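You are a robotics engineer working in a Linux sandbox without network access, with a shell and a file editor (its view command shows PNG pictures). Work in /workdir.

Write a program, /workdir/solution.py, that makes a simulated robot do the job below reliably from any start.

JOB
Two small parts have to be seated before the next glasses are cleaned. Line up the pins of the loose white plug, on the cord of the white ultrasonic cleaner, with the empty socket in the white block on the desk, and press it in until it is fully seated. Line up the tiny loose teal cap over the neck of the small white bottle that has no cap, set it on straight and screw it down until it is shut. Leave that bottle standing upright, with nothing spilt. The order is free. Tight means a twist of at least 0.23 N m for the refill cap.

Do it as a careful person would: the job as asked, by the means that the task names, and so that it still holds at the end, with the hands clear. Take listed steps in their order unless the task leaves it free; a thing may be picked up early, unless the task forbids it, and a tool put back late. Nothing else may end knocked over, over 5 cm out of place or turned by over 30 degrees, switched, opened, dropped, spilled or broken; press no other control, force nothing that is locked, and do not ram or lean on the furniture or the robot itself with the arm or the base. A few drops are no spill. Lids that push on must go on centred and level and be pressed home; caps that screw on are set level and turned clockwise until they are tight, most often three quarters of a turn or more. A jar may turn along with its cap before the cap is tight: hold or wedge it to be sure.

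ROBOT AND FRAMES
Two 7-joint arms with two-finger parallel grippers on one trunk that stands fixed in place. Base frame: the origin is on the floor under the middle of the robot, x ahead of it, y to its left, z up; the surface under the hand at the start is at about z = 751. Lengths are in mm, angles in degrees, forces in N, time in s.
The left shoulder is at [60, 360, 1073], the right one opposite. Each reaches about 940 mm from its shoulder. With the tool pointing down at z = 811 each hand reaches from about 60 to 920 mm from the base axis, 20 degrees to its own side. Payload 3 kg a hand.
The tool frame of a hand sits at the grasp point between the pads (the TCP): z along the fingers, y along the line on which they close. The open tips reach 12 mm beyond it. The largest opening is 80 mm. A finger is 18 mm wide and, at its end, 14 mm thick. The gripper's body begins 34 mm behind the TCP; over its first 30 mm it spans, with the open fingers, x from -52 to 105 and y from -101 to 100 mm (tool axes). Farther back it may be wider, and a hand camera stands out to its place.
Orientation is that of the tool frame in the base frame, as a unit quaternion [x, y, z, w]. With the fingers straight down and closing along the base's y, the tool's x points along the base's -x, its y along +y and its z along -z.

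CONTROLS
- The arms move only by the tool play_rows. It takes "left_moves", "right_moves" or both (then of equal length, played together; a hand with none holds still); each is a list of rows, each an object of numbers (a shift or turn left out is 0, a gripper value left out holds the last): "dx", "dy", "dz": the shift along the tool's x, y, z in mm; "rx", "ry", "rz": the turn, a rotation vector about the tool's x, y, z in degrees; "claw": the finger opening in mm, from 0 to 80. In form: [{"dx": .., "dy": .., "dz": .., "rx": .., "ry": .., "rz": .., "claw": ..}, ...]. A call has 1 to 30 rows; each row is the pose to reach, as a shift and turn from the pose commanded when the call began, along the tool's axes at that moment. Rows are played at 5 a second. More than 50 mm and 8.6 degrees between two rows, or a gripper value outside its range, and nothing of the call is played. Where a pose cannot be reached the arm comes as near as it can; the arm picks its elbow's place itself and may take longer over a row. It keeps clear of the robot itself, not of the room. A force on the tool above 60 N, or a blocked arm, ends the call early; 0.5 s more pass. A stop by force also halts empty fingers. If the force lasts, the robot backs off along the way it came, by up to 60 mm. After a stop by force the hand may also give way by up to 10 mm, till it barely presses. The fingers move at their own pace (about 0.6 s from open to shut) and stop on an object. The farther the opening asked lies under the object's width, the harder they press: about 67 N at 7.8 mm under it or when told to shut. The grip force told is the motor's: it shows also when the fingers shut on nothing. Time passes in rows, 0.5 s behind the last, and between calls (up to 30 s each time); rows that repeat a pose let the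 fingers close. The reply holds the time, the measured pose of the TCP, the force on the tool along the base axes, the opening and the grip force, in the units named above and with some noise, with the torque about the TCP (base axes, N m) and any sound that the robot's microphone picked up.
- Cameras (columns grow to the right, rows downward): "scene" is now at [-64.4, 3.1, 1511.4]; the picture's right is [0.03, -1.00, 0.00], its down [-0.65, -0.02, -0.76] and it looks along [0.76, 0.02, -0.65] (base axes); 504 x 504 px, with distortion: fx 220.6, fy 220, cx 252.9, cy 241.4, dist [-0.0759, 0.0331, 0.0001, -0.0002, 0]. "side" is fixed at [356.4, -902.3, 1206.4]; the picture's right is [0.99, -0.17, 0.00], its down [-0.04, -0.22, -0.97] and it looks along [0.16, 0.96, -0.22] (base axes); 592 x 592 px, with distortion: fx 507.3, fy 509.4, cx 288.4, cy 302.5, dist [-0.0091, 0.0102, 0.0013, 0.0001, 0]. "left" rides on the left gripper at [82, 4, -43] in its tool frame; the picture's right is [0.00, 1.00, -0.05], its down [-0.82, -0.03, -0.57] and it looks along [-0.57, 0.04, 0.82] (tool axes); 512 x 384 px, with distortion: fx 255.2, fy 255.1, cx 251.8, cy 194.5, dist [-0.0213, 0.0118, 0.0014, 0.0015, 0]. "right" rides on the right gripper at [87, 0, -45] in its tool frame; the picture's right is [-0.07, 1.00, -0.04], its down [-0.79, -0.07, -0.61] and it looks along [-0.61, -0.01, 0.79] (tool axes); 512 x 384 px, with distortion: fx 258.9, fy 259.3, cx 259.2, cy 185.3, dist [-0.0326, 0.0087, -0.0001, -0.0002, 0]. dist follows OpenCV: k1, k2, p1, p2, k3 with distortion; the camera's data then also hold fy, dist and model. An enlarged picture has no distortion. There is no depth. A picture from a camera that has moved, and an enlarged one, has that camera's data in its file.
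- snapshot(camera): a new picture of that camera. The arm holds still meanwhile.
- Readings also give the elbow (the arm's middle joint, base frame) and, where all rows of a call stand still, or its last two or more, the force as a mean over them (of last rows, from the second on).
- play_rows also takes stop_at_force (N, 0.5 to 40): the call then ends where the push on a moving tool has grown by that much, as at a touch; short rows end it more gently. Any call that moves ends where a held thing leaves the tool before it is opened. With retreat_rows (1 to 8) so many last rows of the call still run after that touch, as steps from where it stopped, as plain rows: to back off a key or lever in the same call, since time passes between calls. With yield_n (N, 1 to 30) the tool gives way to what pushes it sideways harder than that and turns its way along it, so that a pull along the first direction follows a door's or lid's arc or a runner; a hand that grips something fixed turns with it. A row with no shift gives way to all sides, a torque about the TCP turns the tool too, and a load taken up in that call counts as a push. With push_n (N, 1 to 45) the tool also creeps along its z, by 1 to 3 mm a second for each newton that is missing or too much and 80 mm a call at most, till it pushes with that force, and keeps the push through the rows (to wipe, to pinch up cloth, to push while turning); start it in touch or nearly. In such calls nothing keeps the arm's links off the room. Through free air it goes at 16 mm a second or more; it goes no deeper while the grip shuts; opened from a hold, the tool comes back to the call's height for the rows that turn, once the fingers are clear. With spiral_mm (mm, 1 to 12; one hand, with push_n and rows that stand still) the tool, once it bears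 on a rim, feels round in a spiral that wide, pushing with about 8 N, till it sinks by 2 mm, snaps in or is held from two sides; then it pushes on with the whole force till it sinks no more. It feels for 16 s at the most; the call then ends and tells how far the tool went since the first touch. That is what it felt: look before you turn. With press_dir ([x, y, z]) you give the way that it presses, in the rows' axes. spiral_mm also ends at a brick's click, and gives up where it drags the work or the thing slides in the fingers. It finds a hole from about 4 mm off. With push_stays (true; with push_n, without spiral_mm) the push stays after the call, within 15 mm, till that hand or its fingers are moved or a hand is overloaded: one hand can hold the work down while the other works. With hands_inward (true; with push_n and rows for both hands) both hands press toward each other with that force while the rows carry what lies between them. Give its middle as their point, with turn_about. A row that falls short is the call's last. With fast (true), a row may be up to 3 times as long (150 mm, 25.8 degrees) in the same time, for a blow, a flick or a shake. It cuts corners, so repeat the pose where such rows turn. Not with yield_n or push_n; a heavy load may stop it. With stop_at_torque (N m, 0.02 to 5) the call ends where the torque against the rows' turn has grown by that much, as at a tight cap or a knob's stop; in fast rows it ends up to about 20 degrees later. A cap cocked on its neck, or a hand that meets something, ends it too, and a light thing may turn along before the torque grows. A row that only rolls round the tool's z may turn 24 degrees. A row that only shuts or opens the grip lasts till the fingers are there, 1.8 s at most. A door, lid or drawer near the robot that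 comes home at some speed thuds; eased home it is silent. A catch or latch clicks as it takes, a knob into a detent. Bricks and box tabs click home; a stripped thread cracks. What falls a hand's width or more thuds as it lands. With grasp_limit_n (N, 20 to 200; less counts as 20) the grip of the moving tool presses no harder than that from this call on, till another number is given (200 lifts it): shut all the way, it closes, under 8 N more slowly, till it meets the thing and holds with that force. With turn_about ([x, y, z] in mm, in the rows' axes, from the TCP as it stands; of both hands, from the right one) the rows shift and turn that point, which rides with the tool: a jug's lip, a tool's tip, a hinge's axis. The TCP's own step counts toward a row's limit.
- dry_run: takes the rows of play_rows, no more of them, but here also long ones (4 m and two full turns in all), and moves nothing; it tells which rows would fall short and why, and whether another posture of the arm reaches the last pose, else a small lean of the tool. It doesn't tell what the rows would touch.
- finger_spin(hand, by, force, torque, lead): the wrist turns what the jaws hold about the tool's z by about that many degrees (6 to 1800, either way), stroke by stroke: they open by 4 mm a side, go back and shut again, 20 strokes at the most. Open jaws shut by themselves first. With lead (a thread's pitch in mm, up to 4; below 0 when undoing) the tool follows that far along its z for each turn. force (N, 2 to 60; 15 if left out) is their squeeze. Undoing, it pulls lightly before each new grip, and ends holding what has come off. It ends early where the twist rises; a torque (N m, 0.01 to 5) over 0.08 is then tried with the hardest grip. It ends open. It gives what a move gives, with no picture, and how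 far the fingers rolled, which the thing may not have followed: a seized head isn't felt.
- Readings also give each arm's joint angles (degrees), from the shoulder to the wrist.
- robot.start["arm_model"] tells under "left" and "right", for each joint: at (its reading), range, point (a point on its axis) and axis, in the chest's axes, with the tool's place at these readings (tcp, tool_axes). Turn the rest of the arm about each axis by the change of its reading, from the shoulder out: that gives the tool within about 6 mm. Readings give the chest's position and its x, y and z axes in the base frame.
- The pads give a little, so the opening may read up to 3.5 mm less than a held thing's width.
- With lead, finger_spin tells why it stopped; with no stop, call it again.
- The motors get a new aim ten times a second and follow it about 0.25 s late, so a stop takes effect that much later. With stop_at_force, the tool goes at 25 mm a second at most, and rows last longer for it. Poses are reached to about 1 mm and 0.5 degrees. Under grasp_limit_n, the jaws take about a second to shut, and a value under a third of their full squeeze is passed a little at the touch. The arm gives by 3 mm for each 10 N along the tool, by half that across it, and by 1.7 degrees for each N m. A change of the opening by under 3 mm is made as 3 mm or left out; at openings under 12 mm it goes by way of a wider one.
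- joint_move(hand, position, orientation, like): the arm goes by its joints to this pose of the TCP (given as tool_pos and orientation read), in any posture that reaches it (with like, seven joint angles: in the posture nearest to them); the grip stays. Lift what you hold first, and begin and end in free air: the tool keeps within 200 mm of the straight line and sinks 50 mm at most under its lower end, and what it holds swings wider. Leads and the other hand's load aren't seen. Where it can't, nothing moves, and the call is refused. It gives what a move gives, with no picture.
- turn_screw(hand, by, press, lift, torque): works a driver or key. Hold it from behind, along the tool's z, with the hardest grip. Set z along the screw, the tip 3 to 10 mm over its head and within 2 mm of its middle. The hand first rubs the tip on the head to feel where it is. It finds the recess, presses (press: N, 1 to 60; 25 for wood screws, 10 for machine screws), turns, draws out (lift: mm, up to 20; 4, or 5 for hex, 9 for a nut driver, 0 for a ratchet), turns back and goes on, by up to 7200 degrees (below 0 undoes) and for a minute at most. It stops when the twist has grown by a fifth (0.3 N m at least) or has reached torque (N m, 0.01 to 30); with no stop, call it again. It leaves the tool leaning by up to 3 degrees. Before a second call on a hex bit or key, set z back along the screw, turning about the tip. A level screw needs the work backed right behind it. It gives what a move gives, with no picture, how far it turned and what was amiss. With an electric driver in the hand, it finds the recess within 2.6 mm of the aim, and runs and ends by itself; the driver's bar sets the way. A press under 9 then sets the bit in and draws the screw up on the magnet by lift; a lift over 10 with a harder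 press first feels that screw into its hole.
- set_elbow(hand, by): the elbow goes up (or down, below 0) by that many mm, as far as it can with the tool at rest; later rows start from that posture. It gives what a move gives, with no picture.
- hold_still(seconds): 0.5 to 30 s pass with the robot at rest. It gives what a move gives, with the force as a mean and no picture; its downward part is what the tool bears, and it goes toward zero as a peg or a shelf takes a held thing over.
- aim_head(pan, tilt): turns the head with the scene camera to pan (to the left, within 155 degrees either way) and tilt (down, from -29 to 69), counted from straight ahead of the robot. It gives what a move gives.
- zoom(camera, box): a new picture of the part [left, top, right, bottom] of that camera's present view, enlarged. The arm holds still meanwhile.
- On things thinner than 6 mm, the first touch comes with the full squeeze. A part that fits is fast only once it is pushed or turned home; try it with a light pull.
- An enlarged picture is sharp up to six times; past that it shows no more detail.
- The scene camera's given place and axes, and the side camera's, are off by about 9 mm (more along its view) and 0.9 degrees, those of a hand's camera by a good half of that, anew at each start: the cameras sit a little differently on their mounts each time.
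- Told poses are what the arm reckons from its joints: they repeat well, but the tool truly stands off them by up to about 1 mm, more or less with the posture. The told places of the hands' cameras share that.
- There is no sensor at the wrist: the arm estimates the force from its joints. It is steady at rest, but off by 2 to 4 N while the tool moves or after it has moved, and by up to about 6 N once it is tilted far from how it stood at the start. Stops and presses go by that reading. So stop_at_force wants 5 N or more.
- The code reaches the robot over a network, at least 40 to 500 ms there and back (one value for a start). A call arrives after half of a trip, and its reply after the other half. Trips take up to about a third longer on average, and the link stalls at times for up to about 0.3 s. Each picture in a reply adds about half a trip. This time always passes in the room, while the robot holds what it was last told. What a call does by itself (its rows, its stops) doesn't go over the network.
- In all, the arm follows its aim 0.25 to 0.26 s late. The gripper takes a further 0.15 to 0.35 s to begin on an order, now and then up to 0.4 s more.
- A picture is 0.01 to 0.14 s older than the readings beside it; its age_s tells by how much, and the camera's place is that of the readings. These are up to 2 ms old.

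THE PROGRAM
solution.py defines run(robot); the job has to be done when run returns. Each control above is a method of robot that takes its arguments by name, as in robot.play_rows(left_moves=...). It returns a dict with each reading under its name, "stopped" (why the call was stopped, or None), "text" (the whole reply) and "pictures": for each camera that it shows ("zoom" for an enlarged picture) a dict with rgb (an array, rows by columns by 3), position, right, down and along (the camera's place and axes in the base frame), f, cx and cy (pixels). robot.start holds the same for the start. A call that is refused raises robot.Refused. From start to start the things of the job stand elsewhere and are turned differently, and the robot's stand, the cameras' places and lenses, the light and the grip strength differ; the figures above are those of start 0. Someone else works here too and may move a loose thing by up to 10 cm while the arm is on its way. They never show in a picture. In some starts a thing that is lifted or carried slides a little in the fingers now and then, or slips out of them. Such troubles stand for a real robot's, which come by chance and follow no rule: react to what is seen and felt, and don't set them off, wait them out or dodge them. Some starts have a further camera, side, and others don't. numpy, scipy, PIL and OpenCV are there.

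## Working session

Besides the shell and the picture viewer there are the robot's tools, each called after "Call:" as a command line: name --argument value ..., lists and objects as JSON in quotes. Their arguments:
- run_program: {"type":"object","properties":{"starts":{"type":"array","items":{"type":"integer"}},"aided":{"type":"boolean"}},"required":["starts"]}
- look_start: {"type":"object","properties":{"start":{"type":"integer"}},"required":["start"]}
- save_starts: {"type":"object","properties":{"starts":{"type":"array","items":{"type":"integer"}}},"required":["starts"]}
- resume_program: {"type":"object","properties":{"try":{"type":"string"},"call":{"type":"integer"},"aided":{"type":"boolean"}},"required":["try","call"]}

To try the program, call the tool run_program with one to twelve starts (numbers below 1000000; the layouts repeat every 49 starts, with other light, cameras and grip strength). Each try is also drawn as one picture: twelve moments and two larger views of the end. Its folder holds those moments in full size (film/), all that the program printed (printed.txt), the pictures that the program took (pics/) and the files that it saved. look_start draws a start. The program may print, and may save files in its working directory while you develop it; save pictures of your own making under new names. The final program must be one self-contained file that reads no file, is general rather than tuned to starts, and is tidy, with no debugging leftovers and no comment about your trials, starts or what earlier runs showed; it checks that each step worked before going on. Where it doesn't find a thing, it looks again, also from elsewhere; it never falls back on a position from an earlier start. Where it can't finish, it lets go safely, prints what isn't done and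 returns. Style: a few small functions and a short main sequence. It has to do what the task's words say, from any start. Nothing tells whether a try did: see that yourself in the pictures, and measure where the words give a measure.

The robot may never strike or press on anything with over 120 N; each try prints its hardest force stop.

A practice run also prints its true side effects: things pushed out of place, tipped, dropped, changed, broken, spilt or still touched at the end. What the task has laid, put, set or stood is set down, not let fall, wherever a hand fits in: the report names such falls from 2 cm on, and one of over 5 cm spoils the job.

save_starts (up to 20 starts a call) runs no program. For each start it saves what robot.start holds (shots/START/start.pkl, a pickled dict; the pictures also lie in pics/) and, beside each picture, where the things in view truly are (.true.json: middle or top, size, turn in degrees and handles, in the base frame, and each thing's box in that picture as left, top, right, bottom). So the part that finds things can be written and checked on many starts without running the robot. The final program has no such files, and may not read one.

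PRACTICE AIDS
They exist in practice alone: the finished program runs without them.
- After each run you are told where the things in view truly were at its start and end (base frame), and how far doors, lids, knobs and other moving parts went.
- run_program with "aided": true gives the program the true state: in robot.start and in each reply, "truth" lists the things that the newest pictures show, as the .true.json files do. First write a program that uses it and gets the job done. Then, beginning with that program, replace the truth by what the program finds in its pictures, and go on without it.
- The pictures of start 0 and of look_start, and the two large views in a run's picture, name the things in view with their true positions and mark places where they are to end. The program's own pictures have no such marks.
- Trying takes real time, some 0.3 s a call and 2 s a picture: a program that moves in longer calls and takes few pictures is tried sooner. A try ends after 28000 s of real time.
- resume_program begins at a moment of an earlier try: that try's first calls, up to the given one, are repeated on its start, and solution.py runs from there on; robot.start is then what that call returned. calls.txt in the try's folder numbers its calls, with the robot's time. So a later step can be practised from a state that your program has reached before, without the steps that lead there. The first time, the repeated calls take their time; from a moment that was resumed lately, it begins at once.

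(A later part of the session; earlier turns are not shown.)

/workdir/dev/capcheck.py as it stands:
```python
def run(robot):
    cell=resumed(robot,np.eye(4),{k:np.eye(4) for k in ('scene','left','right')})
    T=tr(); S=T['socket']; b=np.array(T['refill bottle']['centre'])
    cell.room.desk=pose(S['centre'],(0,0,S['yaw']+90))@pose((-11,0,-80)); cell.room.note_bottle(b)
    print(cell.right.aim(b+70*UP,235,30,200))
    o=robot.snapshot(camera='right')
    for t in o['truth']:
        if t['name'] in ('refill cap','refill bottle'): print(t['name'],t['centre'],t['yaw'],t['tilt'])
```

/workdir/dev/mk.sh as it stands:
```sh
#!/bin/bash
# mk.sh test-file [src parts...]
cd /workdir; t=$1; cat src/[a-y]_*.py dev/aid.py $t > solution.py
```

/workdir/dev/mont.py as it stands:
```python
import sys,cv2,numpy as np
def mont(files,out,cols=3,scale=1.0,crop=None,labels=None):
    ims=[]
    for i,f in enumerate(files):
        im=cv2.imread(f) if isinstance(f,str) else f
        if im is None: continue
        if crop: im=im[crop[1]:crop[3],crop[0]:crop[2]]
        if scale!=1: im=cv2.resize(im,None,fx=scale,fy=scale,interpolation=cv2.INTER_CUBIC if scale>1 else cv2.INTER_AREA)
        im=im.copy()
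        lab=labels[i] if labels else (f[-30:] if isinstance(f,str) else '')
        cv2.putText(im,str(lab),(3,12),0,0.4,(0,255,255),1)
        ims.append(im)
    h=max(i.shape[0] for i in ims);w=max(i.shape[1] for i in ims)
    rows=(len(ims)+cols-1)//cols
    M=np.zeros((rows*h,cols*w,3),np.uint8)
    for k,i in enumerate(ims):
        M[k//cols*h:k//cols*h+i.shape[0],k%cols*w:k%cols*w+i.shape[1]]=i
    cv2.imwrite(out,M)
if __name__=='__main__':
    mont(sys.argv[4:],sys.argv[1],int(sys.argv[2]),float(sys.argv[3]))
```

Call:
resume_program --try "105_start30728" --call 375 --aided true

```text
start 30728: the program ran to its end; ended at 544 s after 4 calls; force stops 0; side effects: none; picture: runs/110_start30728/film.png
truly, at the start (base frame, mm): ultrasonic cleaner plug middle [762.0, -23.0, 778.0], turned 63.0 degrees; socket middle [973.0, -184.0, 836.0], turned -90.0 degrees; refill bottle middle [446.0, -19.0, 808.0], turned -167.0 degrees; cleaner start button middle [726.0, 151.0, 840.0], slid to -0.0 (shut 0.0, open 2.0); cleaner lid middle [787.0, 211.0, 849.0], turned to -0.0 degrees (shut 0.0, open 98.0); ultrasonic cleaner middle [776.0, 211.0, 798.0], turned -90.0 degrees; keyboard middle [966.0, 141.0, 1044.0], turned -88.0 degrees; refill cap middle [600.0, -67.0, 763.0], turned -52.0 degrees
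truly, at the end (base frame, mm): ultrasonic cleaner plug middle [960.0, -184.0, 836.0], turned -90.0 degrees; socket middle [973.0, -184.0, 836.0], turned -90.0 degrees; refill bottle middle [448.0, -15.0, 808.0], turned -170.0 degrees; measuring jug middle [522.0, 613.0, 828.0], turned -49.0 degrees
truly, parts that move: cleaner start button slides from 0 (shut) to 2 (open) mm: -0 at the start, -0 to -0 on the way, -0 at the end; cleaner lid turns from 0 (shut) to 98 (open) degrees: -0 at the start, -0 to -0 on the way, -0 at the end
refill bottle [448.0, -15.0, 808.0] -170.0 0
```

Call:
resume_program --try "105_start35132" --call 424 --aided true

```text
start 35132: the program ran to its end; ended at 571 s after 4 calls; force stops 0; side effects: none; picture: runs/111_start35132/film.png
truly, at the start (base frame, mm): ultrasonic cleaner plug middle [703.0, 67.0, 771.0], turned 85.0 degrees; socket middle [958.0, -91.0, 828.0], turned -86.0 degrees; refill bottle middle [603.0, 181.0, 800.0], turned -45.0 degrees; refill cap middle [560.0, 3.0, 755.0], turned -104.0 degrees; cleaner start button middle [685.0, 224.0, 832.0], slid to -0.0 (shut 0.0, open 2.0); cleaner lid middle [741.0, 288.0, 841.0], turned to -0.0 degrees (shut 0.0, open 98.0); ultrasonic cleaner cord middle [765.0, 65.0, 775.0]
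truly, at the end (base frame, mm): ultrasonic cleaner plug middle [944.0, -92.0, 828.0], turned -86.0 degrees; socket middle [958.0, -91.0, 828.0], turned -86.0 degrees; refill bottle middle [604.0, 180.0, 800.0], turned -45.0 degrees; measuring jug middle [496.0, 656.0, 820.0], turned -86.0 degrees; refill cap middle [642.0, 577.0, 849.0], turned -44.0 degrees
truly, parts that move: cleaner start button slides from 0 (shut) to 2 (open) mm: -0 at the start, -0 to -0 on the way, -0 at the end; cleaner lid turns from 0 (shut) to 98 (open) degrees: -0 at the start, -0 to -0 on the way, -0 at the end
refill bottle [604.0, 180.0, 800.0] -45.0 0
refill cap [642.0, 577.0, 849.0] -44.0 0
```

```bash
cd /workdir && cp good_105.py solution.py && wc -l solution.py
```

```text
1596 solution.py
```

```bash
cd /workdir && sed -i 's/cell.right.aim(b+45\*UP,235,35,200)/print(cell.right.aim(b+70*UP,235,30,200))/' dev/capcheck.py && dev/mk.sh dev/capcheck.py && tail -n 5 solution.py
```

```text
    cell.room.desk=pose(S['centre'],(0,0,S['yaw']+90))@pose((-11,0,-80)); cell.room.note_bottle(b)
    print(cell.right.aim(b+70*UP,235,30,200))
    o=robot.snapshot(camera='right')
    for t in o['truth']:
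        if t['name'] in ('refill cap','refill bottle'): print(t['name'],t['centre'],t['yaw'],t['tilt'])
```

Call:
resume_program --try "105_start30728" --call 375 --aided true

```text
start 30728: the program ran to its end; ended at 550 s after 8 calls; force stops 0; side effects: none; picture: runs/112_start30728/film.png
truly, at the start (base frame, mm): ultrasonic cleaner plug middle [762.0, -23.0, 778.0], turned 63.0 degrees; socket middle [973.0, -184.0, 836.0], turned -90.0 degrees; refill bottle middle [446.0, -19.0, 808.0], turned -167.0 degrees; cleaner start button middle [726.0, 151.0, 840.0], slid to -0.0 (shut 0.0, open 2.0); cleaner lid middle [787.0, 211.0, 849.0], turned to -0.0 degrees (shut 0.0, open 98.0); ultrasonic cleaner middle [776.0, 211.0, 798.0], turned -90.0 degrees; keyboard middle [966.0, 141.0, 1044.0], turned -88.0 degrees; refill cap middle [600.0, -67.0, 763.0], turned -52.0 degrees
truly, at the end (base frame, mm): ultrasonic cleaner plug middle [960.0, -184.0, 836.0], turned -90.0 degrees; socket middle [973.0, -184.0, 836.0], turned -90.0 degrees; refill bottle middle [448.0, -15.0, 808.0], turned -170.0 degrees; refill cap middle [448.0, -15.0, 855.0], turned 126.0 degrees; cleaner start button middle [726.0, 151.0, 840.0], slid to -0.0 (shut 0.0, open 2.0); measuring jug middle [522.0, 613.0, 828.0], turned -49.0 degrees
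truly, parts that move: cleaner start button slides from 0 (shut) to 2 (open) mm: -0 at the start, -0 to -0 on the way, -0 at the end; cleaner lid turns from 0 (shut) to 98 (open) degrees: -0 at the start, -0 to -0 on the way, -0 at the end
True
refill bottle [448.0, -15.0, 808.0] -170.0 0
refill cap [448.0, -15.0, 855.0] 126.0 0
```

Call:
resume_program --try "105_start35132" --call 424 --aided true

```text
start 35132: the program ran to its end; ended at 577 s after 9 calls; force stops 0; side effects: none; picture: runs/113_start35132/film.png
truly, at the start (base frame, mm): ultrasonic cleaner plug middle [703.0, 67.0, 771.0], turned 85.0 degrees; socket middle [958.0, -91.0, 828.0], turned -86.0 degrees; refill bottle middle [603.0, 181.0, 800.0], turned -45.0 degrees; refill cap middle [560.0, 3.0, 755.0], turned -104.0 degrees; cleaner start button middle [685.0, 224.0, 832.0], slid to -0.0 (shut 0.0, open 2.0); cleaner lid middle [741.0, 288.0, 841.0], turned to -0.0 degrees (shut 0.0, open 98.0); ultrasonic cleaner cord middle [765.0, 65.0, 775.0]
truly, at the end (base frame, mm): ultrasonic cleaner plug middle [944.0, -92.0, 828.0], turned -86.0 degrees; socket middle [958.0, -91.0, 828.0], turned -86.0 degrees; refill bottle middle [604.0, 180.0, 800.0], turned -45.0 degrees; refill cap middle [604.0, 180.0, 847.0], turned 76.0 degrees; cleaner start button middle [685.0, 224.0, 832.0], slid to -0.0 (shut 0.0, open 2.0); cleaner lid middle [741.0, 288.0, 841.0], turned to -0.0 degrees (shut 0.0, open 98.0); ultrasonic cleaner middle [730.0, 288.0, 790.0], turned -86.0 degrees; ultrasonic cleaner cord middle [841.0, 22.0, 758.0]; reading glasses middle [881.0, 200.0, 772.0], turned -78.0 degrees; keyboard middle [925.0, 233.0, 1037.0], turned -84.0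 degrees; lens brush middle [736.0, 452.0, 756.0], turned 28.0 degrees; measuring jug middle [496.0, 656.0, 820.0], turned -86.0 degrees; refill cap middle [642.0, 577.0, 849.0], turned -44.0 degrees
truly, parts that move: cleaner start button slides from 0 (shut) to 2 (open) mm: -0 at the start, -0 to -0 on the way, -0 at the end; cleaner lid turns from 0 (shut) to 98 (open) degrees: -0 at the start, -0 to -0 on the way, -0 at the end
True
refill bottle [604.0, 180.0, 800.0] -45.0 0
refill cap [604.0, 180.0, 847.0] 76.0 0
refill cap [642.0, 577.0, 849.0] -44.0 0
```

```bash
cd /workdir && cp good_105.py solution.py && wc -l solution.py
```

```text
1596 solution.py
```

```bash
cd /workdir && cmp solution.py good_105.py && echo same
```

```text
same
```

Call:
run_program --starts '[40637,41738,42839,43940,45041,46142,47243,48344,49445,50546,53849,54920]'

```text
start 40637: the program ran to its end; ended at 629 s after 469 calls; force stops 0; side effects: none; picture: runs/114_start40637/film.png
truly, at the start (base frame, mm): ultrasonic cleaner plug middle [721.0, -78.0, 763.0], turned -78.0 degrees; socket middle [764.0, -200.0, 819.0], turned -97.0 degrees; refill bottle middle [430.0, -117.0, 791.0], turned 64.0 degrees; cleaner start button middle [558.0, 162.0, 823.0], slid to -0.0 (shut 0.0, open 2.0); refill cap middle [402.0, -29.0, 747.0], turned -51.0 degrees; cleaner lid middle [626.0, 214.0, 832.0], turned to -0.0 degrees (shut 0.0, open 98.0); ultrasonic cleaner cord middle [605.0, -20.0, 763.0]; ultrasonic cleaner middle [615.0, 215.0, 782.0], turned -97.0 degrees; keyboard middle [817.0, 146.0, 1029.0], turned -102.0 degrees
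truly, at the end (base frame, mm): ultrasonic cleaner plug middle [751.0, -199.0, 819.0], turned -97.0 degrees; socket middle [764.0, -200.0, 819.0], turned -97.0 degrees; refill bottle middle [433.0, -118.0, 791.0], turned 65.0 degrees; refill cap middle [593.0, 508.0, 840.0], turned -140.0 degrees; measuring jug middle [457.0, 622.0, 812.0], turned -97.0 degrees
truly, parts that move: cleaner start button slides from 0 (shut) to 2 (open) mm: -0 at the start, -0 to -0 on the way, -0 at the end; cleaner lid turns from 0 (shut) to 98 (open) degrees: -0 at the start, -0 to -0 on the way, -0 at the end; reading glasses left temple turns from 84 (shut) to 0 (open) degrees: 0 at the start, 0 to 0 on the way, 0 at the end; desk lamp switch slides from 0 (shut) to 2 (open) mm: -0 at the start, -0 to -0 on the way, -0 at the end; reading glasses right temple turns from 88 (shut) to 0 (open) degrees: 0 at the start, 0 to 0 on the way, 0 at the end; computer power button slides from 0 (shut) to 2 (open) mm: -0 at the start, -0 to -0 on the way, -0 at the end; top pedestal drawer slides from 0 (shut) to 455 (open) mm: 0 at the start, 0 to 0 on the way, 0 at the end; monitor screen turns from 0 (shut) to 15 (open) degrees: -0 at the start, -0 to -0 on the way, -0 at the end

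start 41738: the program ran to its end; ended at 677 s after 473 calls; force stops 0; side effects: none; picture: runs/114_start41738/film.png
truly, at the start (base frame, mm): ultrasonic cleaner plug middle [810.0, -24.0, 770.0], turned -157.0 degrees; socket middle [968.0, -255.0, 831.0], turned -94.0 degrees; refill bottle middle [471.0, 142.0, 803.0], turned -128.0 degrees; refill cap middle [588.0, -105.0, 759.0], turned -75.0 degrees; cleaner start button middle [747.0, 98.0, 835.0], slid to -0.0 (shut 0.0, open 2.0)
truly, at the end (base frame, mm): ultrasonic cleaner plug middle [954.0, -254.0, 831.0], turned -94.0 degrees; socket middle [968.0, -255.0, 831.0], turned -94.0 degrees; refill bottle middle [475.0, 144.0, 803.0], turned -124.0 degrees
truly, parts that move: cleaner start button slides from 0 (shut) to 2 (open) mm: -0 at the start, -0 to -0 on the way, -0 at the end; reading glasses left temple turns from 84 (shut) to 0 (open) degrees: 0 at the start, 0 to 0 on the way, 0 at the end; cleaner lid turns from 0 (shut) to 98 (open) degrees: -0 at the start, -0 to -0 on the way, -0 at the end; desk lamp switch slides from 0 (shut) to 2 (open) mm: -0 at the start, -0 to -0 on the way, -0 at the end; reading glasses right temple turns from 88 (shut) to 0 (open) degrees: 0 at the start, 0 to 0 on the way, 0 at the end; computer power button slides from 0 (shut) to 2 (open) mm: -0 at the start, -0 to -0 on the way, -0 at the end; monitor screen turns from 0 (shut) to 15 (open) degrees: -0 at the start, -0 to -0 on the way, -0 at the end; top pedestal drawer slides from 0 (shut) to 455 (open) mm: 0 at the start, 0 to 0 on the way, 0 at the end

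start 42839: the program ran to its end; ended at 707 s after 464 calls; force stops 0; side effects: none; picture: runs/114_start42839/film.png
truly, at the start (base frame, mm): ultrasonic cleaner plug middle [747.0, -55.0, 762.0], turned -43.0 degrees; socket middle [909.0, -231.0, 821.0], turned -93.0 degrees; refill bottle middle [535.0, 182.0, 793.0], turned -49.0 degrees; refill cap middle [680.0, 480.0, 842.0], turned -110.0 degrees; cleaner lid middle [743.0, 173.0, 834.0], turned to -0.0 degrees (shut 0.0, open 98.0); cleaner start button middle [679.0, 116.0, 825.0], slid to -0.0 (shut 0.0, open 2.0); empty refill bottle middle [680.0, 480.0, 795.0], turned -110.0 degrees; ultrasonic cleaner middle [732.0, 174.0, 784.0], turned -93.0 degrees; lens brush middle [749.0, 375.0, 749.0], turned -54.0 degrees; measuring jug middle [547.0, 569.0, 814.0], turned -93.0 degrees; refill cap middle [527.0, -88.0, 748.0], turned -54.0 degrees; keyboard middle [934.0, 75.0, 1031.0], turned -96.0 degrees
truly, at the end (base frame, mm): ultrasonic cleaner plug middle [896.0, -230.0, 821.0], turned -93.0 degrees; socket middle [909.0, -231.0, 821.0], turned -93.0 degrees; refill bottle middle [536.0, 185.0, 793.0], turned -59.0 degrees; measuring jug middle [547.0, 569.0, 814.0], turned -93.0 degrees
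truly, parts that move: cleaner lid turns from 0 (shut) to 98 (open) degrees: -0 at the start, -0 to -0 on the way, -0 at the end; cleaner start button slides from 0 (shut) to 2 (open) mm: -0 at the start, -0 to -0 on the way, -0 at the end; reading glasses left temple turns from 84 (shut) to 0 (open) degrees: 0 at the start, 0 to 0 on the way, 0 at the end; reading glasses right temple turns from 88 (shut) to 0 (open) degrees: 0 at the start, 0 to 0 on the way, 0 at the end; top pedestal drawer slides from 0 (shut) to 455 (open) mm: 0 at the start, 0 to 0 on the way, 0 at the end; computer power button slides from 0 (shut) to 2 (open) mm: -0 at the start, -0 to -0 on the way, -0 at the end; middle pedestal drawer slides from 0 (shut) to 455 (open) mm: 0 at the start, 0 to 0 on the way, 0 at the end

start 43940: the program ran to its end; ended at 642 s after 436 calls; force stops 0; side effects: none; picture: runs/114_start43940/film.png
truly, at the start (base frame, mm): ultrasonic cleaner plug middle [692.0, -87.0, 767.0], turned -55.0 degrees; socket middle [924.0, -294.0, 828.0], turned -96.0 degrees; refill bottle middle [580.0, 120.0, 800.0], turned -47.0 degrees; cleaner start button middle [713.0, 65.0, 832.0], slid to -0.0 (shut 0.0, open 2.0); cleaner lid middle [781.0, 118.0, 841.0], turned to -0.0 degrees (shut 0.0, open 98.0); refill cap middle [565.0, -131.0, 755.0], turned -38.0 degrees; ultrasonic cleaner middle [770.0, 120.0, 790.0], turned -96.0 degrees; refill cap middle [745.0, 414.0, 849.0], turned -135.0 degrees
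truly, at the end (base frame, mm): ultrasonic cleaner plug middle [911.0, -292.0, 828.0], turned -96.0 degrees; socket middle [924.0, -294.0, 828.0], turned -96.0 degrees; refill bottle middle [586.0, 123.0, 800.0], turned -49.0 degrees; measuring jug middle [607.0, 525.0, 820.0], turned -96.0 degrees
truly, parts that move: cleaner start button slides from 0 (shut) to 2 (open) mm: -0 at the start, -0 to -0 on the way, -0 at the end; cleaner lid turns from 0 (shut) to 98 (open) degrees: -0 at the start, -0 to -0 on the way, -0 at the end; reading glasses left temple turns from 84 (shut) to 0 (open) degrees: 0 at the start, 0 to 0 on the way, 0 at the end; desk lamp switch slides from 0 (shut) to 2 (open) mm: -0 at the start, -0 to -0 on the way, -0 at the end; reading glasses right temple turns from 88 (shut) to 0 (open) degrees: 0 at the start, 0 to 0 on the way, 0 at the end; top pedestal drawer slides from 0 (shut) to 455 (open) mm: 0 at the start, 0 to 0 on the way, 0 at the end; middle pedestal drawer slides from 0 (shut) to 455 (open) mm: 0 at the start, 0 to 0 on the way, 0 at the end

start 45041: the program ran to its end; ended at 789 s after 518 calls; force stops 0; side effects: none; picture: runs/114_start45041/film.png
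truly, at the start (base frame, mm): ultrasonic cleaner plug middle [658.0, -93.0, 766.0], turned 148.0 degrees; socket middle [801.0, -198.0, 824.0], turned -90.0 degrees; refill bottle middle [457.0, 94.0, 796.0], turned -110.0 degrees; keyboard middle [795.0, 127.0, 1033.0], turned -88.0 degrees; cleaner lid middle [617.0, 198.0, 837.0], turned to -0.0 degrees (shut 0.0, open 98.0); cleaner start button middle [555.0, 138.0, 828.0], slid to -0.0 (shut 0.0, open 2.0); ultrasonic cleaner middle [606.0, 198.0, 786.0], turned -90.0 degrees; computer mouse middle [936.0, -51.0, 1040.0], turned -144.0 degrees; reading glasses middle [749.0, 98.0, 768.0], turned -82.0 degrees; ultrasonic cleaner cord middle [681.0, -45.0, 768.0]; reading glasses right temple middle [829.0, 175.0, 767.0], turned to -0.0 degrees (shut 88.0, open 0.0)
truly, at the end (base frame, mm): ultrasonic cleaner plug middle [787.0, -198.0, 824.0], turned -90.0 degrees; socket middle [801.0, -198.0, 824.0], turned -90.0 degrees; refill bottle middle [460.0, 94.0, 796.0], turned -118.0 degrees; refill cap middle [545.0, 510.0, 845.0], turned -83.0 degrees; measuring jug middle [366.0, 579.0, 816.0], turned -34.0 degrees; empty refill bottle middle [545.0, 510.0, 797.0], turned -83.0 degrees
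truly, parts that move: cleaner lid turns from 0 (shut) to 98 (open) degrees: -0 at the start, -0 to -0 on the way, -0 at the end; cleaner start button slides from 0 (shut) to 2 (open) mm: -0 at the start, -0 to -0 on the way, -0 at the end; reading glasses right temple turns from 88 (shut) to 0 (open) degrees: -0 at the start, -0 to -0 on the way, -0 at the end; reading glasses left temple turns from 84 (shut) to 0 (open) degrees: 0 at the start, 0 to 0 on the way, 0 at the end; desk lamp switch slides from 0 (shut) to 2 (open) mm: -0 at the start, -0 to -0 on the way, -0 at the end; monitor screen turns from 0 (shut) to 15 (open) degrees: -0 at the start, -0 to -0 on the way, -0 at the end; top pedestal drawer slides from 0 (shut) to 455 (open) mm: 0 at the start, 0 to 0 on the way, 0 at the end; middle pedestal drawer slides from 0 (shut) to 455 (open) mm: -0 at the start, -0 to -0 on the way, -0 at the end

start 46142: the program ran to its end; ended at 734 s after 496 calls; force stops 0; side effects: none; picture: runs/114_start46142/film.png
truly, at the start (base frame, mm): ultrasonic cleaner plug middle [865.0, 46.0, 763.0], turned -114.0 degrees; socket middle [830.0, -145.0, 820.0], turned -90.0 degrees; refill bottle middle [387.0, 273.0, 792.0], turned 150.0 degrees; cleaner lid middle [647.0, 251.0, 833.0], turned to -0.0 degrees (shut 0.0, open 98.0); cleaner start button middle [585.0, 191.0, 824.0], slid to -0.0 (shut 0.0, open 2.0); keyboard middle [826.0, 180.0, 1029.0], turned -88.0 degrees; ultrasonic cleaner middle [636.0, 251.0, 783.0], turned -90.0 degrees; refill cap middle [591.0, 544.0, 841.0], turned -145.0 degrees; ultrasonic cleaner cord middle [726.0, 68.0, 801.0]; empty refill bottle middle [591.0, 544.0, 794.0], turned -145.0 degrees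; reading glasses middle [782.0, 151.0, 763.0], turned -82.0 degrees; lens brush middle [726.0, 481.0, 748.0], turned -12.0 degrees; computer power button middle [955.0, 311.0, 887.0], slid to -0.0 (shut 0.0, open 2.0); refill cap middle [447.0, -33.0, 748.0], turned -123.0 degrees; reading glasses right temple middle [858.0, 225.0, 763.0], turned to 0.0 degrees (shut 88.0, open 0.0)
truly, at the end (base frame, mm): ultrasonic cleaner plug middle [817.0, -145.0, 820.0], turned -90.0 degrees; socket middle [830.0, -145.0, 820.0], turned -90.0 degrees; refill bottle middle [388.0, 275.0, 792.0], turned 149.0 degrees; refill cap middle [591.0, 544.0, 841.0], turned -145.0 degrees; refill cap middle [388.0, 275.0, 840.0], turned 56.0 degrees; measuring jug middle [429.0, 674.0, 813.0], turned -97.0 degrees
truly, parts that move: cleaner lid turns from 0 (shut) to 98 (open) degrees: -0 at the start, -0 to -0 on the way, -0 at the end; cleaner start button slides from 0 (shut) to 2 (open) mm: -0 at the start, -0 to -0 on the way, -0 at the end; computer power button slides from 0 (shut) to 2 (open) mm: -0 at the start, -0 to -0 on the way, -0 at the end; reading glasses right temple turns from 88 (shut) to 0 (open) degrees: 0 at the start, 0 to 0 on the way, 0 at the end; reading glasses left temple turns from 84 (shut) to 0 (open) degrees: 0 at the start, 0 to 0 on the way, 0 at the end; desk lamp switch slides from 0 (shut) to 2 (open) mm: -0 at the start, -0 to -0 on the way, -0 at the end; top pedestal drawer slides from 0 (shut) to 455 (open) mm: 0 at the start, 0 to 0 on the way, 0 at the end; monitor screen turns from 0 (shut) to 15 (open) degrees: -0 at the start, -0 to -0 on the way, -0 at the end

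start 47243: the program ran to its end; ended at 603 s after 435 calls; force stops 0; side effects: none; picture: runs/114_start47243/film.png
truly, at the start (base frame, mm): ultrasonic cleaner plug middle [817.0, -100.0, 773.0], turned -52.0 degrees; socket middle [812.0, -228.0, 832.0], turned -95.0 degrees; refill bottle middle [444.0, 82.0, 804.0], turned -38.0 degrees; cleaner lid middle [661.0, 182.0, 845.0], turned to -0.0 degrees (shut 0.0, open 98.0); cleaner start button middle [594.0, 128.0, 836.0], slid to -0.0 (shut 0.0, open 2.0); keyboard middle [833.0, 97.0, 1041.0], turned -93.0 degrees; ultrasonic cleaner middle [650.0, 183.0, 794.0], turned -95.0 degrees; refill cap middle [613.0, 475.0, 853.0], turned -62.0 degrees; empty refill bottle middle [613.0, 475.0, 805.0], turned -62.0 degrees; refill cap middle [432.0, -87.0, 759.0], turned -39.0 degrees; lens brush middle [758.0, 359.0, 759.0], turned -11.0 degrees; reading glasses middle [788.0, 72.0, 774.0], turned -87.0 degrees; computer power button middle [972.0, 217.0, 898.0], slid to -0.0 (shut 0.0, open 2.0); reading glasses right temple middle [869.0, 138.0, 774.0], turned to 0.0 degrees (shut 88.0, open 0.0); upper controller button middle [846.0, 416.0, 801.0], slid to -0.0 (shut 0.0, open 2.0); lower controller button middle [838.0, 431.0, 800.0], slid to -0.0 (shut 0.0, open 2.0)
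truly, at the end (base frame, mm): ultrasonic cleaner plug middle [798.0, -226.0, 832.0], turned -95.0 degrees; socket middle [812.0, -228.0, 832.0], turned -95.0 degrees; refill bottle middle [445.0, 81.0, 804.0], turned -38.0 degrees; measuring jug middle [479.0, 585.0, 824.0], turned -95.0 degrees; refill cap middle [613.0, 475.0, 853.0], turned -62.0 degrees
truly, parts that move: cleaner lid turns from 0 (shut) to 98 (open) degrees: -0 at the start, -0 to -0 on the way, -0 at the end; cleaner start button slides from 0 (shut) to 2 (open) mm: -0 at the start, -0 to -0 on the way, -0 at the end; computer power button slides from 0 (shut) to 2 (open) mm: -0 at the start, -0 to -0 on the way, -0 at the end; reading glasses right temple turns from 88 (shut) to 0 (open) degrees: 0 at the start, 0 to 0 on the way, 0 at the end; upper controller button slides from 0 (shut) to 2 (open) mm: -0 at the start, -0 to -0 on the way, -0 at the end; lower controller button slides from 0 (shut) to 2 (open) mm: -0 at the start, -0 to -0 on the way, -0 at the end; reading glasses left temple turns from 84 (shut) to 0 (open) degrees: 0 at the start, 0 to 0 on the way, 0 at the end; desk lamp switch slides from 0 (shut) to 2 (open) mm: -0 at the start, -0 to -0 on the way, -0 at the end

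start 48344: the program ran to its end; ended at 638 s after 394 calls; force stops 0; side effects: none; picture: runs/114_start48344/film.png
truly, at the start (base frame, mm): ultrasonic cleaner plug middle [714.0, -108.0, 778.0], turned 174.0 degrees; socket middle [901.0, -249.0, 836.0], turned -94.0 degrees; refill bottle middle [438.0, 90.0, 808.0], turned -126.0 degrees; cleaner start button middle [678.0, 103.0, 840.0], slid to -0.0 (shut 0.0, open 2.0); cleaner lid middle [743.0, 158.0, 849.0], turned to -0.0 degrees (shut 0.0, open 98.0); ultrasonic cleaner middle [732.0, 159.0, 798.0], turned -94.0 degrees; refill cap middle [518.0, -104.0, 763.0], turned -133.0 degrees; keyboard middle [929.0, 60.0, 1045.0], turned -99.0 degrees; ultrasonic cleaner cord middle [755.0, -49.0, 785.0]
truly, at the end (base frame, mm): ultrasonic cleaner plug middle [887.0, -248.0, 836.0], turned -94.0 degrees; socket middle [901.0, -249.0, 836.0], turned -94.0 degrees; refill bottle middle [442.0, 92.0, 808.0], turned -125.0 degrees; measuring jug middle [535.0, 585.0, 828.0], turned -71.0 degrees
truly, parts that move: cleaner start button slides from 0 (shut) to 2 (open) mm: -0 at the start, -0 to -0 on the way, -0 at the end; cleaner lid turns from 0 (shut) to 98 (open) degrees: -0 at the start, -0 to -0 on the way, -0 at the end; reading glasses left temple turns from 84 (shut) to 0 (open) degrees: 0 at the start, 0 to 0 on the way, 0 at the end; desk lamp switch slides from 0 (shut) to 2 (open) mm: -0 at the start, -0 to -0 on the way, -0 at the end; reading glasses right temple turns from 88 (shut) to 0 (open) degrees: 0 at the start, 0 to 0 on the way, 0 at the end; top pedestal drawer slides from 0 (shut) to 455 (open) mm: 0 at the start, 0 to 0 on the way, 0 at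 the end; middle pedestal drawer slides from 0 (shut) to 455 (open) mm: 0 at the start, 0 to 0 on the way, 0 at the end

start 49445: the program ran to its end; ended at 566 s after 363 calls; force stops 0; side effects: none; picture: runs/114_start49445/film.png
truly, at the start (base frame, mm): ultrasonic cleaner plug middle [782.0, -19.0, 765.0], turned 170.0 degrees; socket middle [902.0, -167.0, 824.0], turned -92.0 degrees; refill bottle middle [488.0, 121.0, 796.0], turned 136.0 degrees; cleaner start button middle [667.0, 177.0, 828.0], slid to -0.0 (shut 0.0, open 2.0); cleaner lid middle [731.0, 234.0, 837.0], turned to -0.0 degrees (shut 0.0, open 98.0); refill cap middle [525.0, -47.0, 751.0], turned -129.0 degrees; ultrasonic cleaner middle [720.0, 235.0, 787.0], turned -92.0 degrees; keyboard middle [930.0, 194.0, 1033.0], turned -86.0 degrees
truly, at the end (base frame, mm): ultrasonic cleaner plug middle [888.0, -167.0, 824.0], turned -92.0 degrees; socket middle [902.0, -167.0, 824.0], turned -92.0 degrees; refill bottle middle [490.0, 123.0, 796.0], turned 137.0 degrees; measuring jug middle [529.0, 627.0, 817.0], turned -92.0 degrees; refill cap middle [666.0, 529.0, 845.0], turned -69.0 degrees
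truly, parts that move: cleaner start button slides from 0 (shut) to 2 (open) mm: -0 at the start, -0 to -0 on the way, -0 at the end; cleaner lid turns from 0 (shut) to 98 (open) degrees: -0 at the start, -0 to -0 on the way, -0 at the end; reading glasses left temple turns from 84 (shut) to 0 (open) degrees: 0 at the start, 0 to 0 on the way, 0 at the end; reading glasses right temple turns from 88 (shut) to 0 (open) degrees: 0 at the start, 0 to 0 on the way, 0 at the end; desk lamp switch slides from 0 (shut) to 2 (open) mm: -0 at the start, -0 to -0 on the way, -0 at the end; top pedestal drawer slides from 0 (shut) to 455 (open) mm: 0 at the start, 0 to 0 on the way, 0 at the end; computer power button slides from 0 (shut) to 2 (open) mm: -0 at the start, -0 to -0 on the way, -0 at the end; middle pedestal drawer slides from 0 (shut) to 455 (open) mm: 0 at the start, 0 to 0 on the way, 0 at the end

start 50546: the program ran to its end; ended at 508 s after 374 calls; force stops 0; side effects: none; picture: runs/114_start50546/film.png
truly, at the start (base frame, mm): ultrasonic cleaner plug middle [610.0, 58.0, 778.0], turned 125.0 degrees; socket middle [830.0, -150.0, 836.0], turned -90.0 degrees; refill bottle middle [475.0, 198.0, 807.0], turned 124.0 degrees; keyboard middle [825.0, 175.0, 1044.0], turned -88.0 degrees; cleaner lid middle [646.0, 246.0, 849.0], turned to -0.0 degrees (shut 0.0, open 98.0); cleaner start button middle [584.0, 186.0, 839.0], slid to -0.0 (shut 0.0, open 2.0); refill cap middle [596.0, 541.0, 856.0], turned -127.0 degrees; refill cap middle [441.0, -39.0, 763.0], turned -96.0 degrees; ultrasonic cleaner middle [635.0, 246.0, 798.0], turned -90.0 degrees; ultrasonic cleaner cord middle [675.0, 55.0, 797.0]; empty refill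 bottle middle [596.0, 541.0, 809.0], turned -127.0 degrees; monitor screen middle [943.0, 565.0, 1263.0], turned to -0.0 degrees (shut 0.0, open 15.0)
truly, at the end (base frame, mm): ultrasonic cleaner plug middle [816.0, -150.0, 835.0], turned -90.0 degrees; socket middle [830.0, -150.0, 836.0], turned -90.0 degrees; refill bottle middle [476.0, 199.0, 807.0], turned 121.0 degrees; refill cap middle [596.0, 541.0, 856.0], turned -127.0 degrees; measuring jug middle [433.0, 632.0, 828.0], turned -90.0 degrees; empty refill bottle middle [596.0, 541.0, 809.0], turned -127.0 degrees
truly, parts that move: cleaner lid turns from 0 (shut) to 98 (open) degrees: -0 at the start, -0 to -0 on the way, -0 at the end; cleaner start button slides from 0 (shut) to 2 (open) mm: -0 at the start, -0 to -0 on the way, -0 at the end; monitor screen turns from 0 (shut) to 15 (open) degrees: -0 at the start, -0 to -0 on the way, -0 at the end; reading glasses left temple turns from 84 (shut) to 0 (open) degrees: 0 at the start, 0 to 0 on the way, 0 at the end; reading glasses right temple turns from 88 (shut) to 0 (open) degrees: 0 at the start, 0 to 0 on the way, 0 at the end; desk lamp switch slides from 0 (shut) to 2 (open) mm: -0 at the start, -0 to -0 on the way, -0 at the end; top pedestal drawer slides from 0 (shut) to 455 (open) mm: 0 at the start, 0 to 0 on the way, 0 at the end; middle pedestal drawer slides from 0 (shut) to 455 (open) mm: 0 at the start, 0 to 0 on the way, 0 at the end

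start 53849: the program ran to its end; ended at 504 s after 362 calls; force stops 0; side effects: none; picture: runs/114_start53849/film.png
truly, at the start (base frame, mm): ultrasonic cleaner plug middle [570.0, 13.0, 770.0], turned 94.0 degrees; socket middle [830.0, -181.0, 827.0], turned -94.0 degrees; refill bottle middle [328.0, 5.0, 799.0], turned 136.0 degrees; cleaner start button middle [607.0, 170.0, 831.0], slid to -0.0 (shut 0.0, open 2.0); cleaner lid middle [672.0, 226.0, 840.0], turned to -0.0 degrees (shut 0.0, open 98.0); keyboard middle [849.0, 181.0, 1035.0], turned -99.0 degrees; ultrasonic cleaner middle [661.0, 227.0, 789.0], turned -94.0 degrees; refill cap middle [620.0, 521.0, 847.0], turned -131.0 degrees; ultrasonic cleaner cord middle [659.0, 8.0, 777.0]; refill cap middle [458.0, -33.0, 754.0], turned -142.0 degrees
truly, at the end (base frame, mm): ultrasonic cleaner plug middle [817.0, -180.0, 827.0], turned -94.0 degrees; socket middle [830.0, -181.0, 827.0], turned -94.0 degrees; refill bottle middle [329.0, 6.0, 799.0], turned 135.0 degrees; measuring jug middle [451.0, 599.0, 819.0], turned -96.0 degrees; refill cap middle [620.0, 521.0, 847.0], turned -131.0 degrees
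truly, parts that move: cleaner start button slides from 0 (shut) to 2 (open) mm: -0 at the start, -0 to -0 on the way, -0 at the end; cleaner lid turns from 0 (shut) to 98 (open) degrees: -0 at the start, -0 to -0 on the way, -0 at the end; reading glasses left temple turns from 84 (shut) to 0 (open) degrees: 0 at the start, 0 to 0 on the way, 0 at the end; desk lamp switch slides from 0 (shut) to 2 (open) mm: -0 at the start, -0 to -0 on the way, -0 at the end; reading glasses right temple turns from 88 (shut) to 0 (open) degrees: 0 at the start, 0 to 0 on the way, 0 at the end; computer power button slides from 0 (shut) to 2 (open) mm: -0 at the start, -0 to -0 on the way, -0 at the end; top pedestal drawer slides from 0 (shut) to 455 (open) mm: 0 at the start, 0 to 0 on the way, 0 at the end; middle pedestal drawer slides from 0 (shut) to 455 (open) mm: 0 at the start, 0 to 0 on the way, 0 at the end

start 54920: the program ran to its end; ended at 613 s after 417 calls; force stops 1, the hardest at 76 N; side effects: none; picture: runs/114_start54920/film.png
truly, at the start (base frame, mm): ultrasonic cleaner plug middle [697.0, 26.0, 773.0], turned 75.0 degrees; socket middle [984.0, -152.0, 830.0], turned -90.0 degrees; refill bottle middle [555.0, 117.0, 802.0], turned 36.0 degrees; refill cap middle [607.0, -40.0, 757.0], turned -94.0 degrees; cleaner start button middle [739.0, 185.0, 834.0], slid to -0.0 (shut 0.0, open 2.0); cleaner lid middle [801.0, 245.0, 843.0], turned to -0.0 degrees (shut 0.0, open 98.0); ultrasonic cleaner middle [790.0, 245.0, 792.0], turned -90.0 degrees
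truly, at the end (base frame, mm): ultrasonic cleaner plug middle [970.0, -151.0, 830.0], turned -92.0 degrees; socket middle [984.0, -152.0, 830.0], turned -90.0 degrees; refill bottle middle [560.0, 121.0, 802.0], turned 34.0 degrees; measuring jug middle [543.0, 626.0, 822.0], turned -104.0 degrees
truly, parts that move: cleaner start button slides from 0 (shut) to 2 (open) mm: -0 at the start, -0 to -0 on the way, -0 at the end; cleaner lid turns from 0 (shut) to 98 (open) degrees: -0 at the start, -0 to -0 on the way, -0 at the end; reading glasses left temple turns from 84 (shut) to 0 (open) degrees: 0 at the start, 0 to 0 on the way, 0 at the end; desk lamp switch slides from 0 (shut) to 2 (open) mm: -0 at the start, -0 to -0 on the way, -0 at the end; reading glasses right temple turns from 88 (shut) to 0 (open) degrees: 0 at the start, 0 to 0 on the way, 0 at the end; top pedestal drawer slides from 0 (shut) to 455 (open) mm: 0 at the start, 0 to 0 on the way, 0 at the end; middle pedestal drawer slides from 0 (shut) to 455 (open) mm: 0 at the start, 0 to 0 on the way, 0 at the end
```

```bash
cd /workdir && python dev/judge.py 114; cmp solution.py good_105.py && python dev/lint.py; grep -n -i -E "debug|truth|open\(|pickle|imread|imwrite|trial|start [0-9]" solution.py; cat runs/114_*/printed.txt
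```

```text
114_start40637 bottle 0.88 cap 0.99 rim height 92.3
114_start41738 bottle 0.89 cap 0.99 rim height 90.8
114_start42839 bottle 0.89 cap 0.99 rim height 91.2
114_start43940 bottle 0.89 cap 0.99 rim height 91.5
114_start45041 bottle 0.86 cap 0.99 rim height 90.5
114_start46142 bottle 0.86 cap 0.87 rim height 92.4
114_start47243 bottle 0.89 cap 0.99 rim height 90.5
114_start48344 bottle 0.89 cap 0.99 rim height 91.4
114_start49445 bottle 0.89 cap 0.99 rim height 91.2
114_start50546 bottle 0.89 cap 0.99 rim height 91.4
114_start53849 bottle 0.89 cap 0.99 rim height 92.2
114_start54920 bottle 0.89 cap 0.99 rim height 91.1
unused globals set()
unused methods {'__init__'}
unused attrs set()
long survey 30
long choose 29
[]
```

View /tmp/m.png

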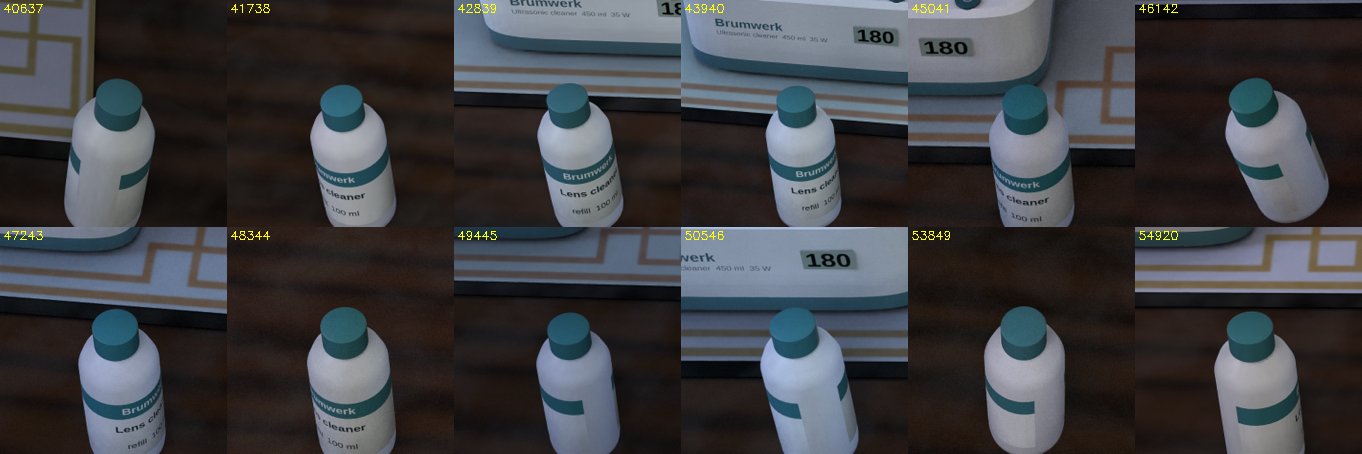

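View /tmp/n.png

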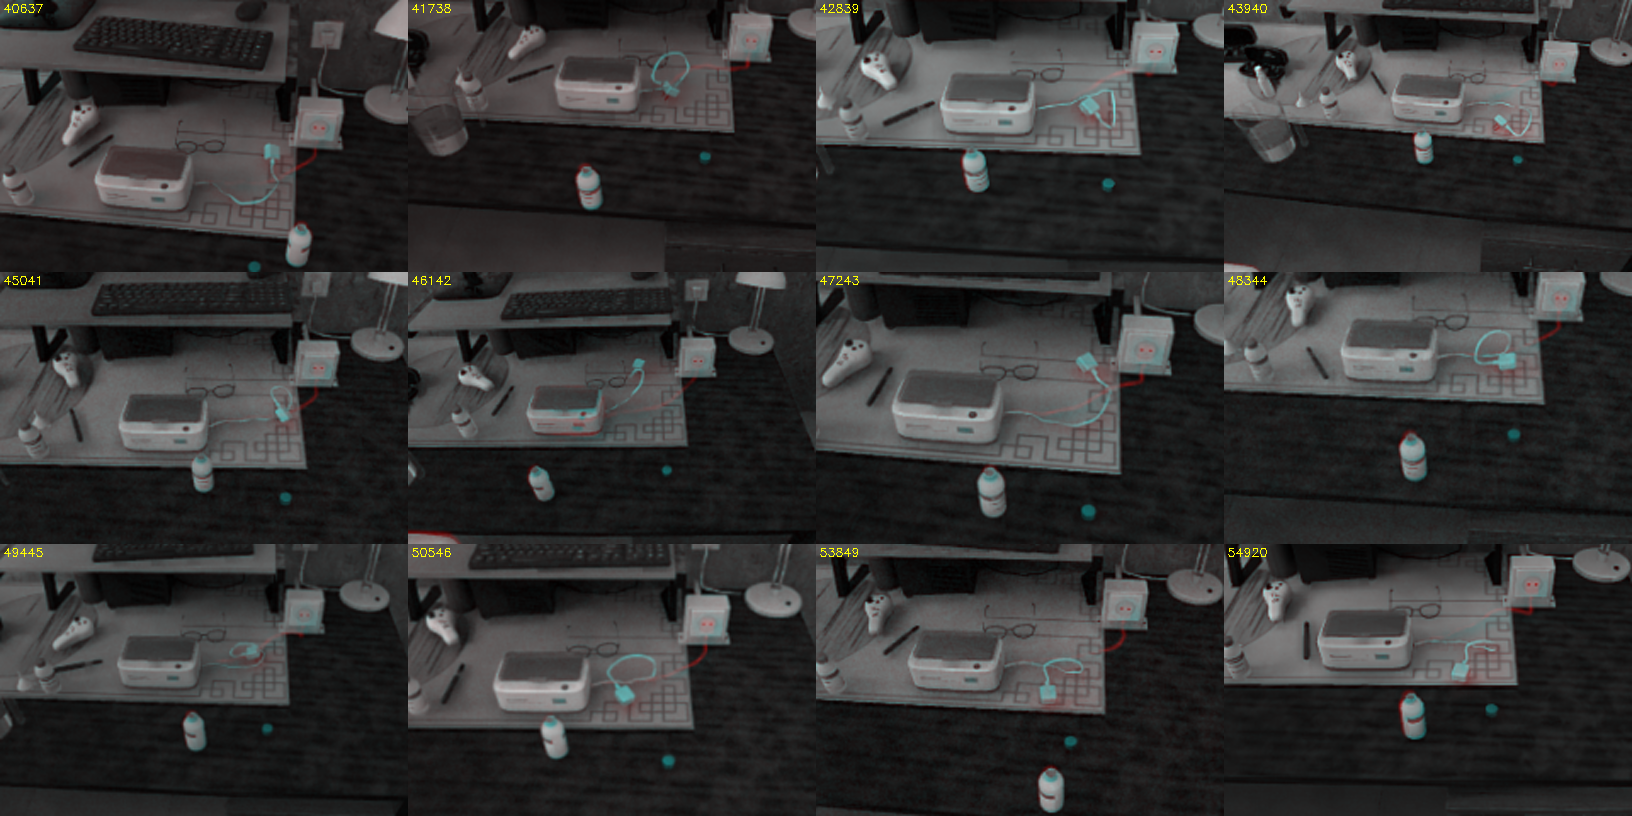

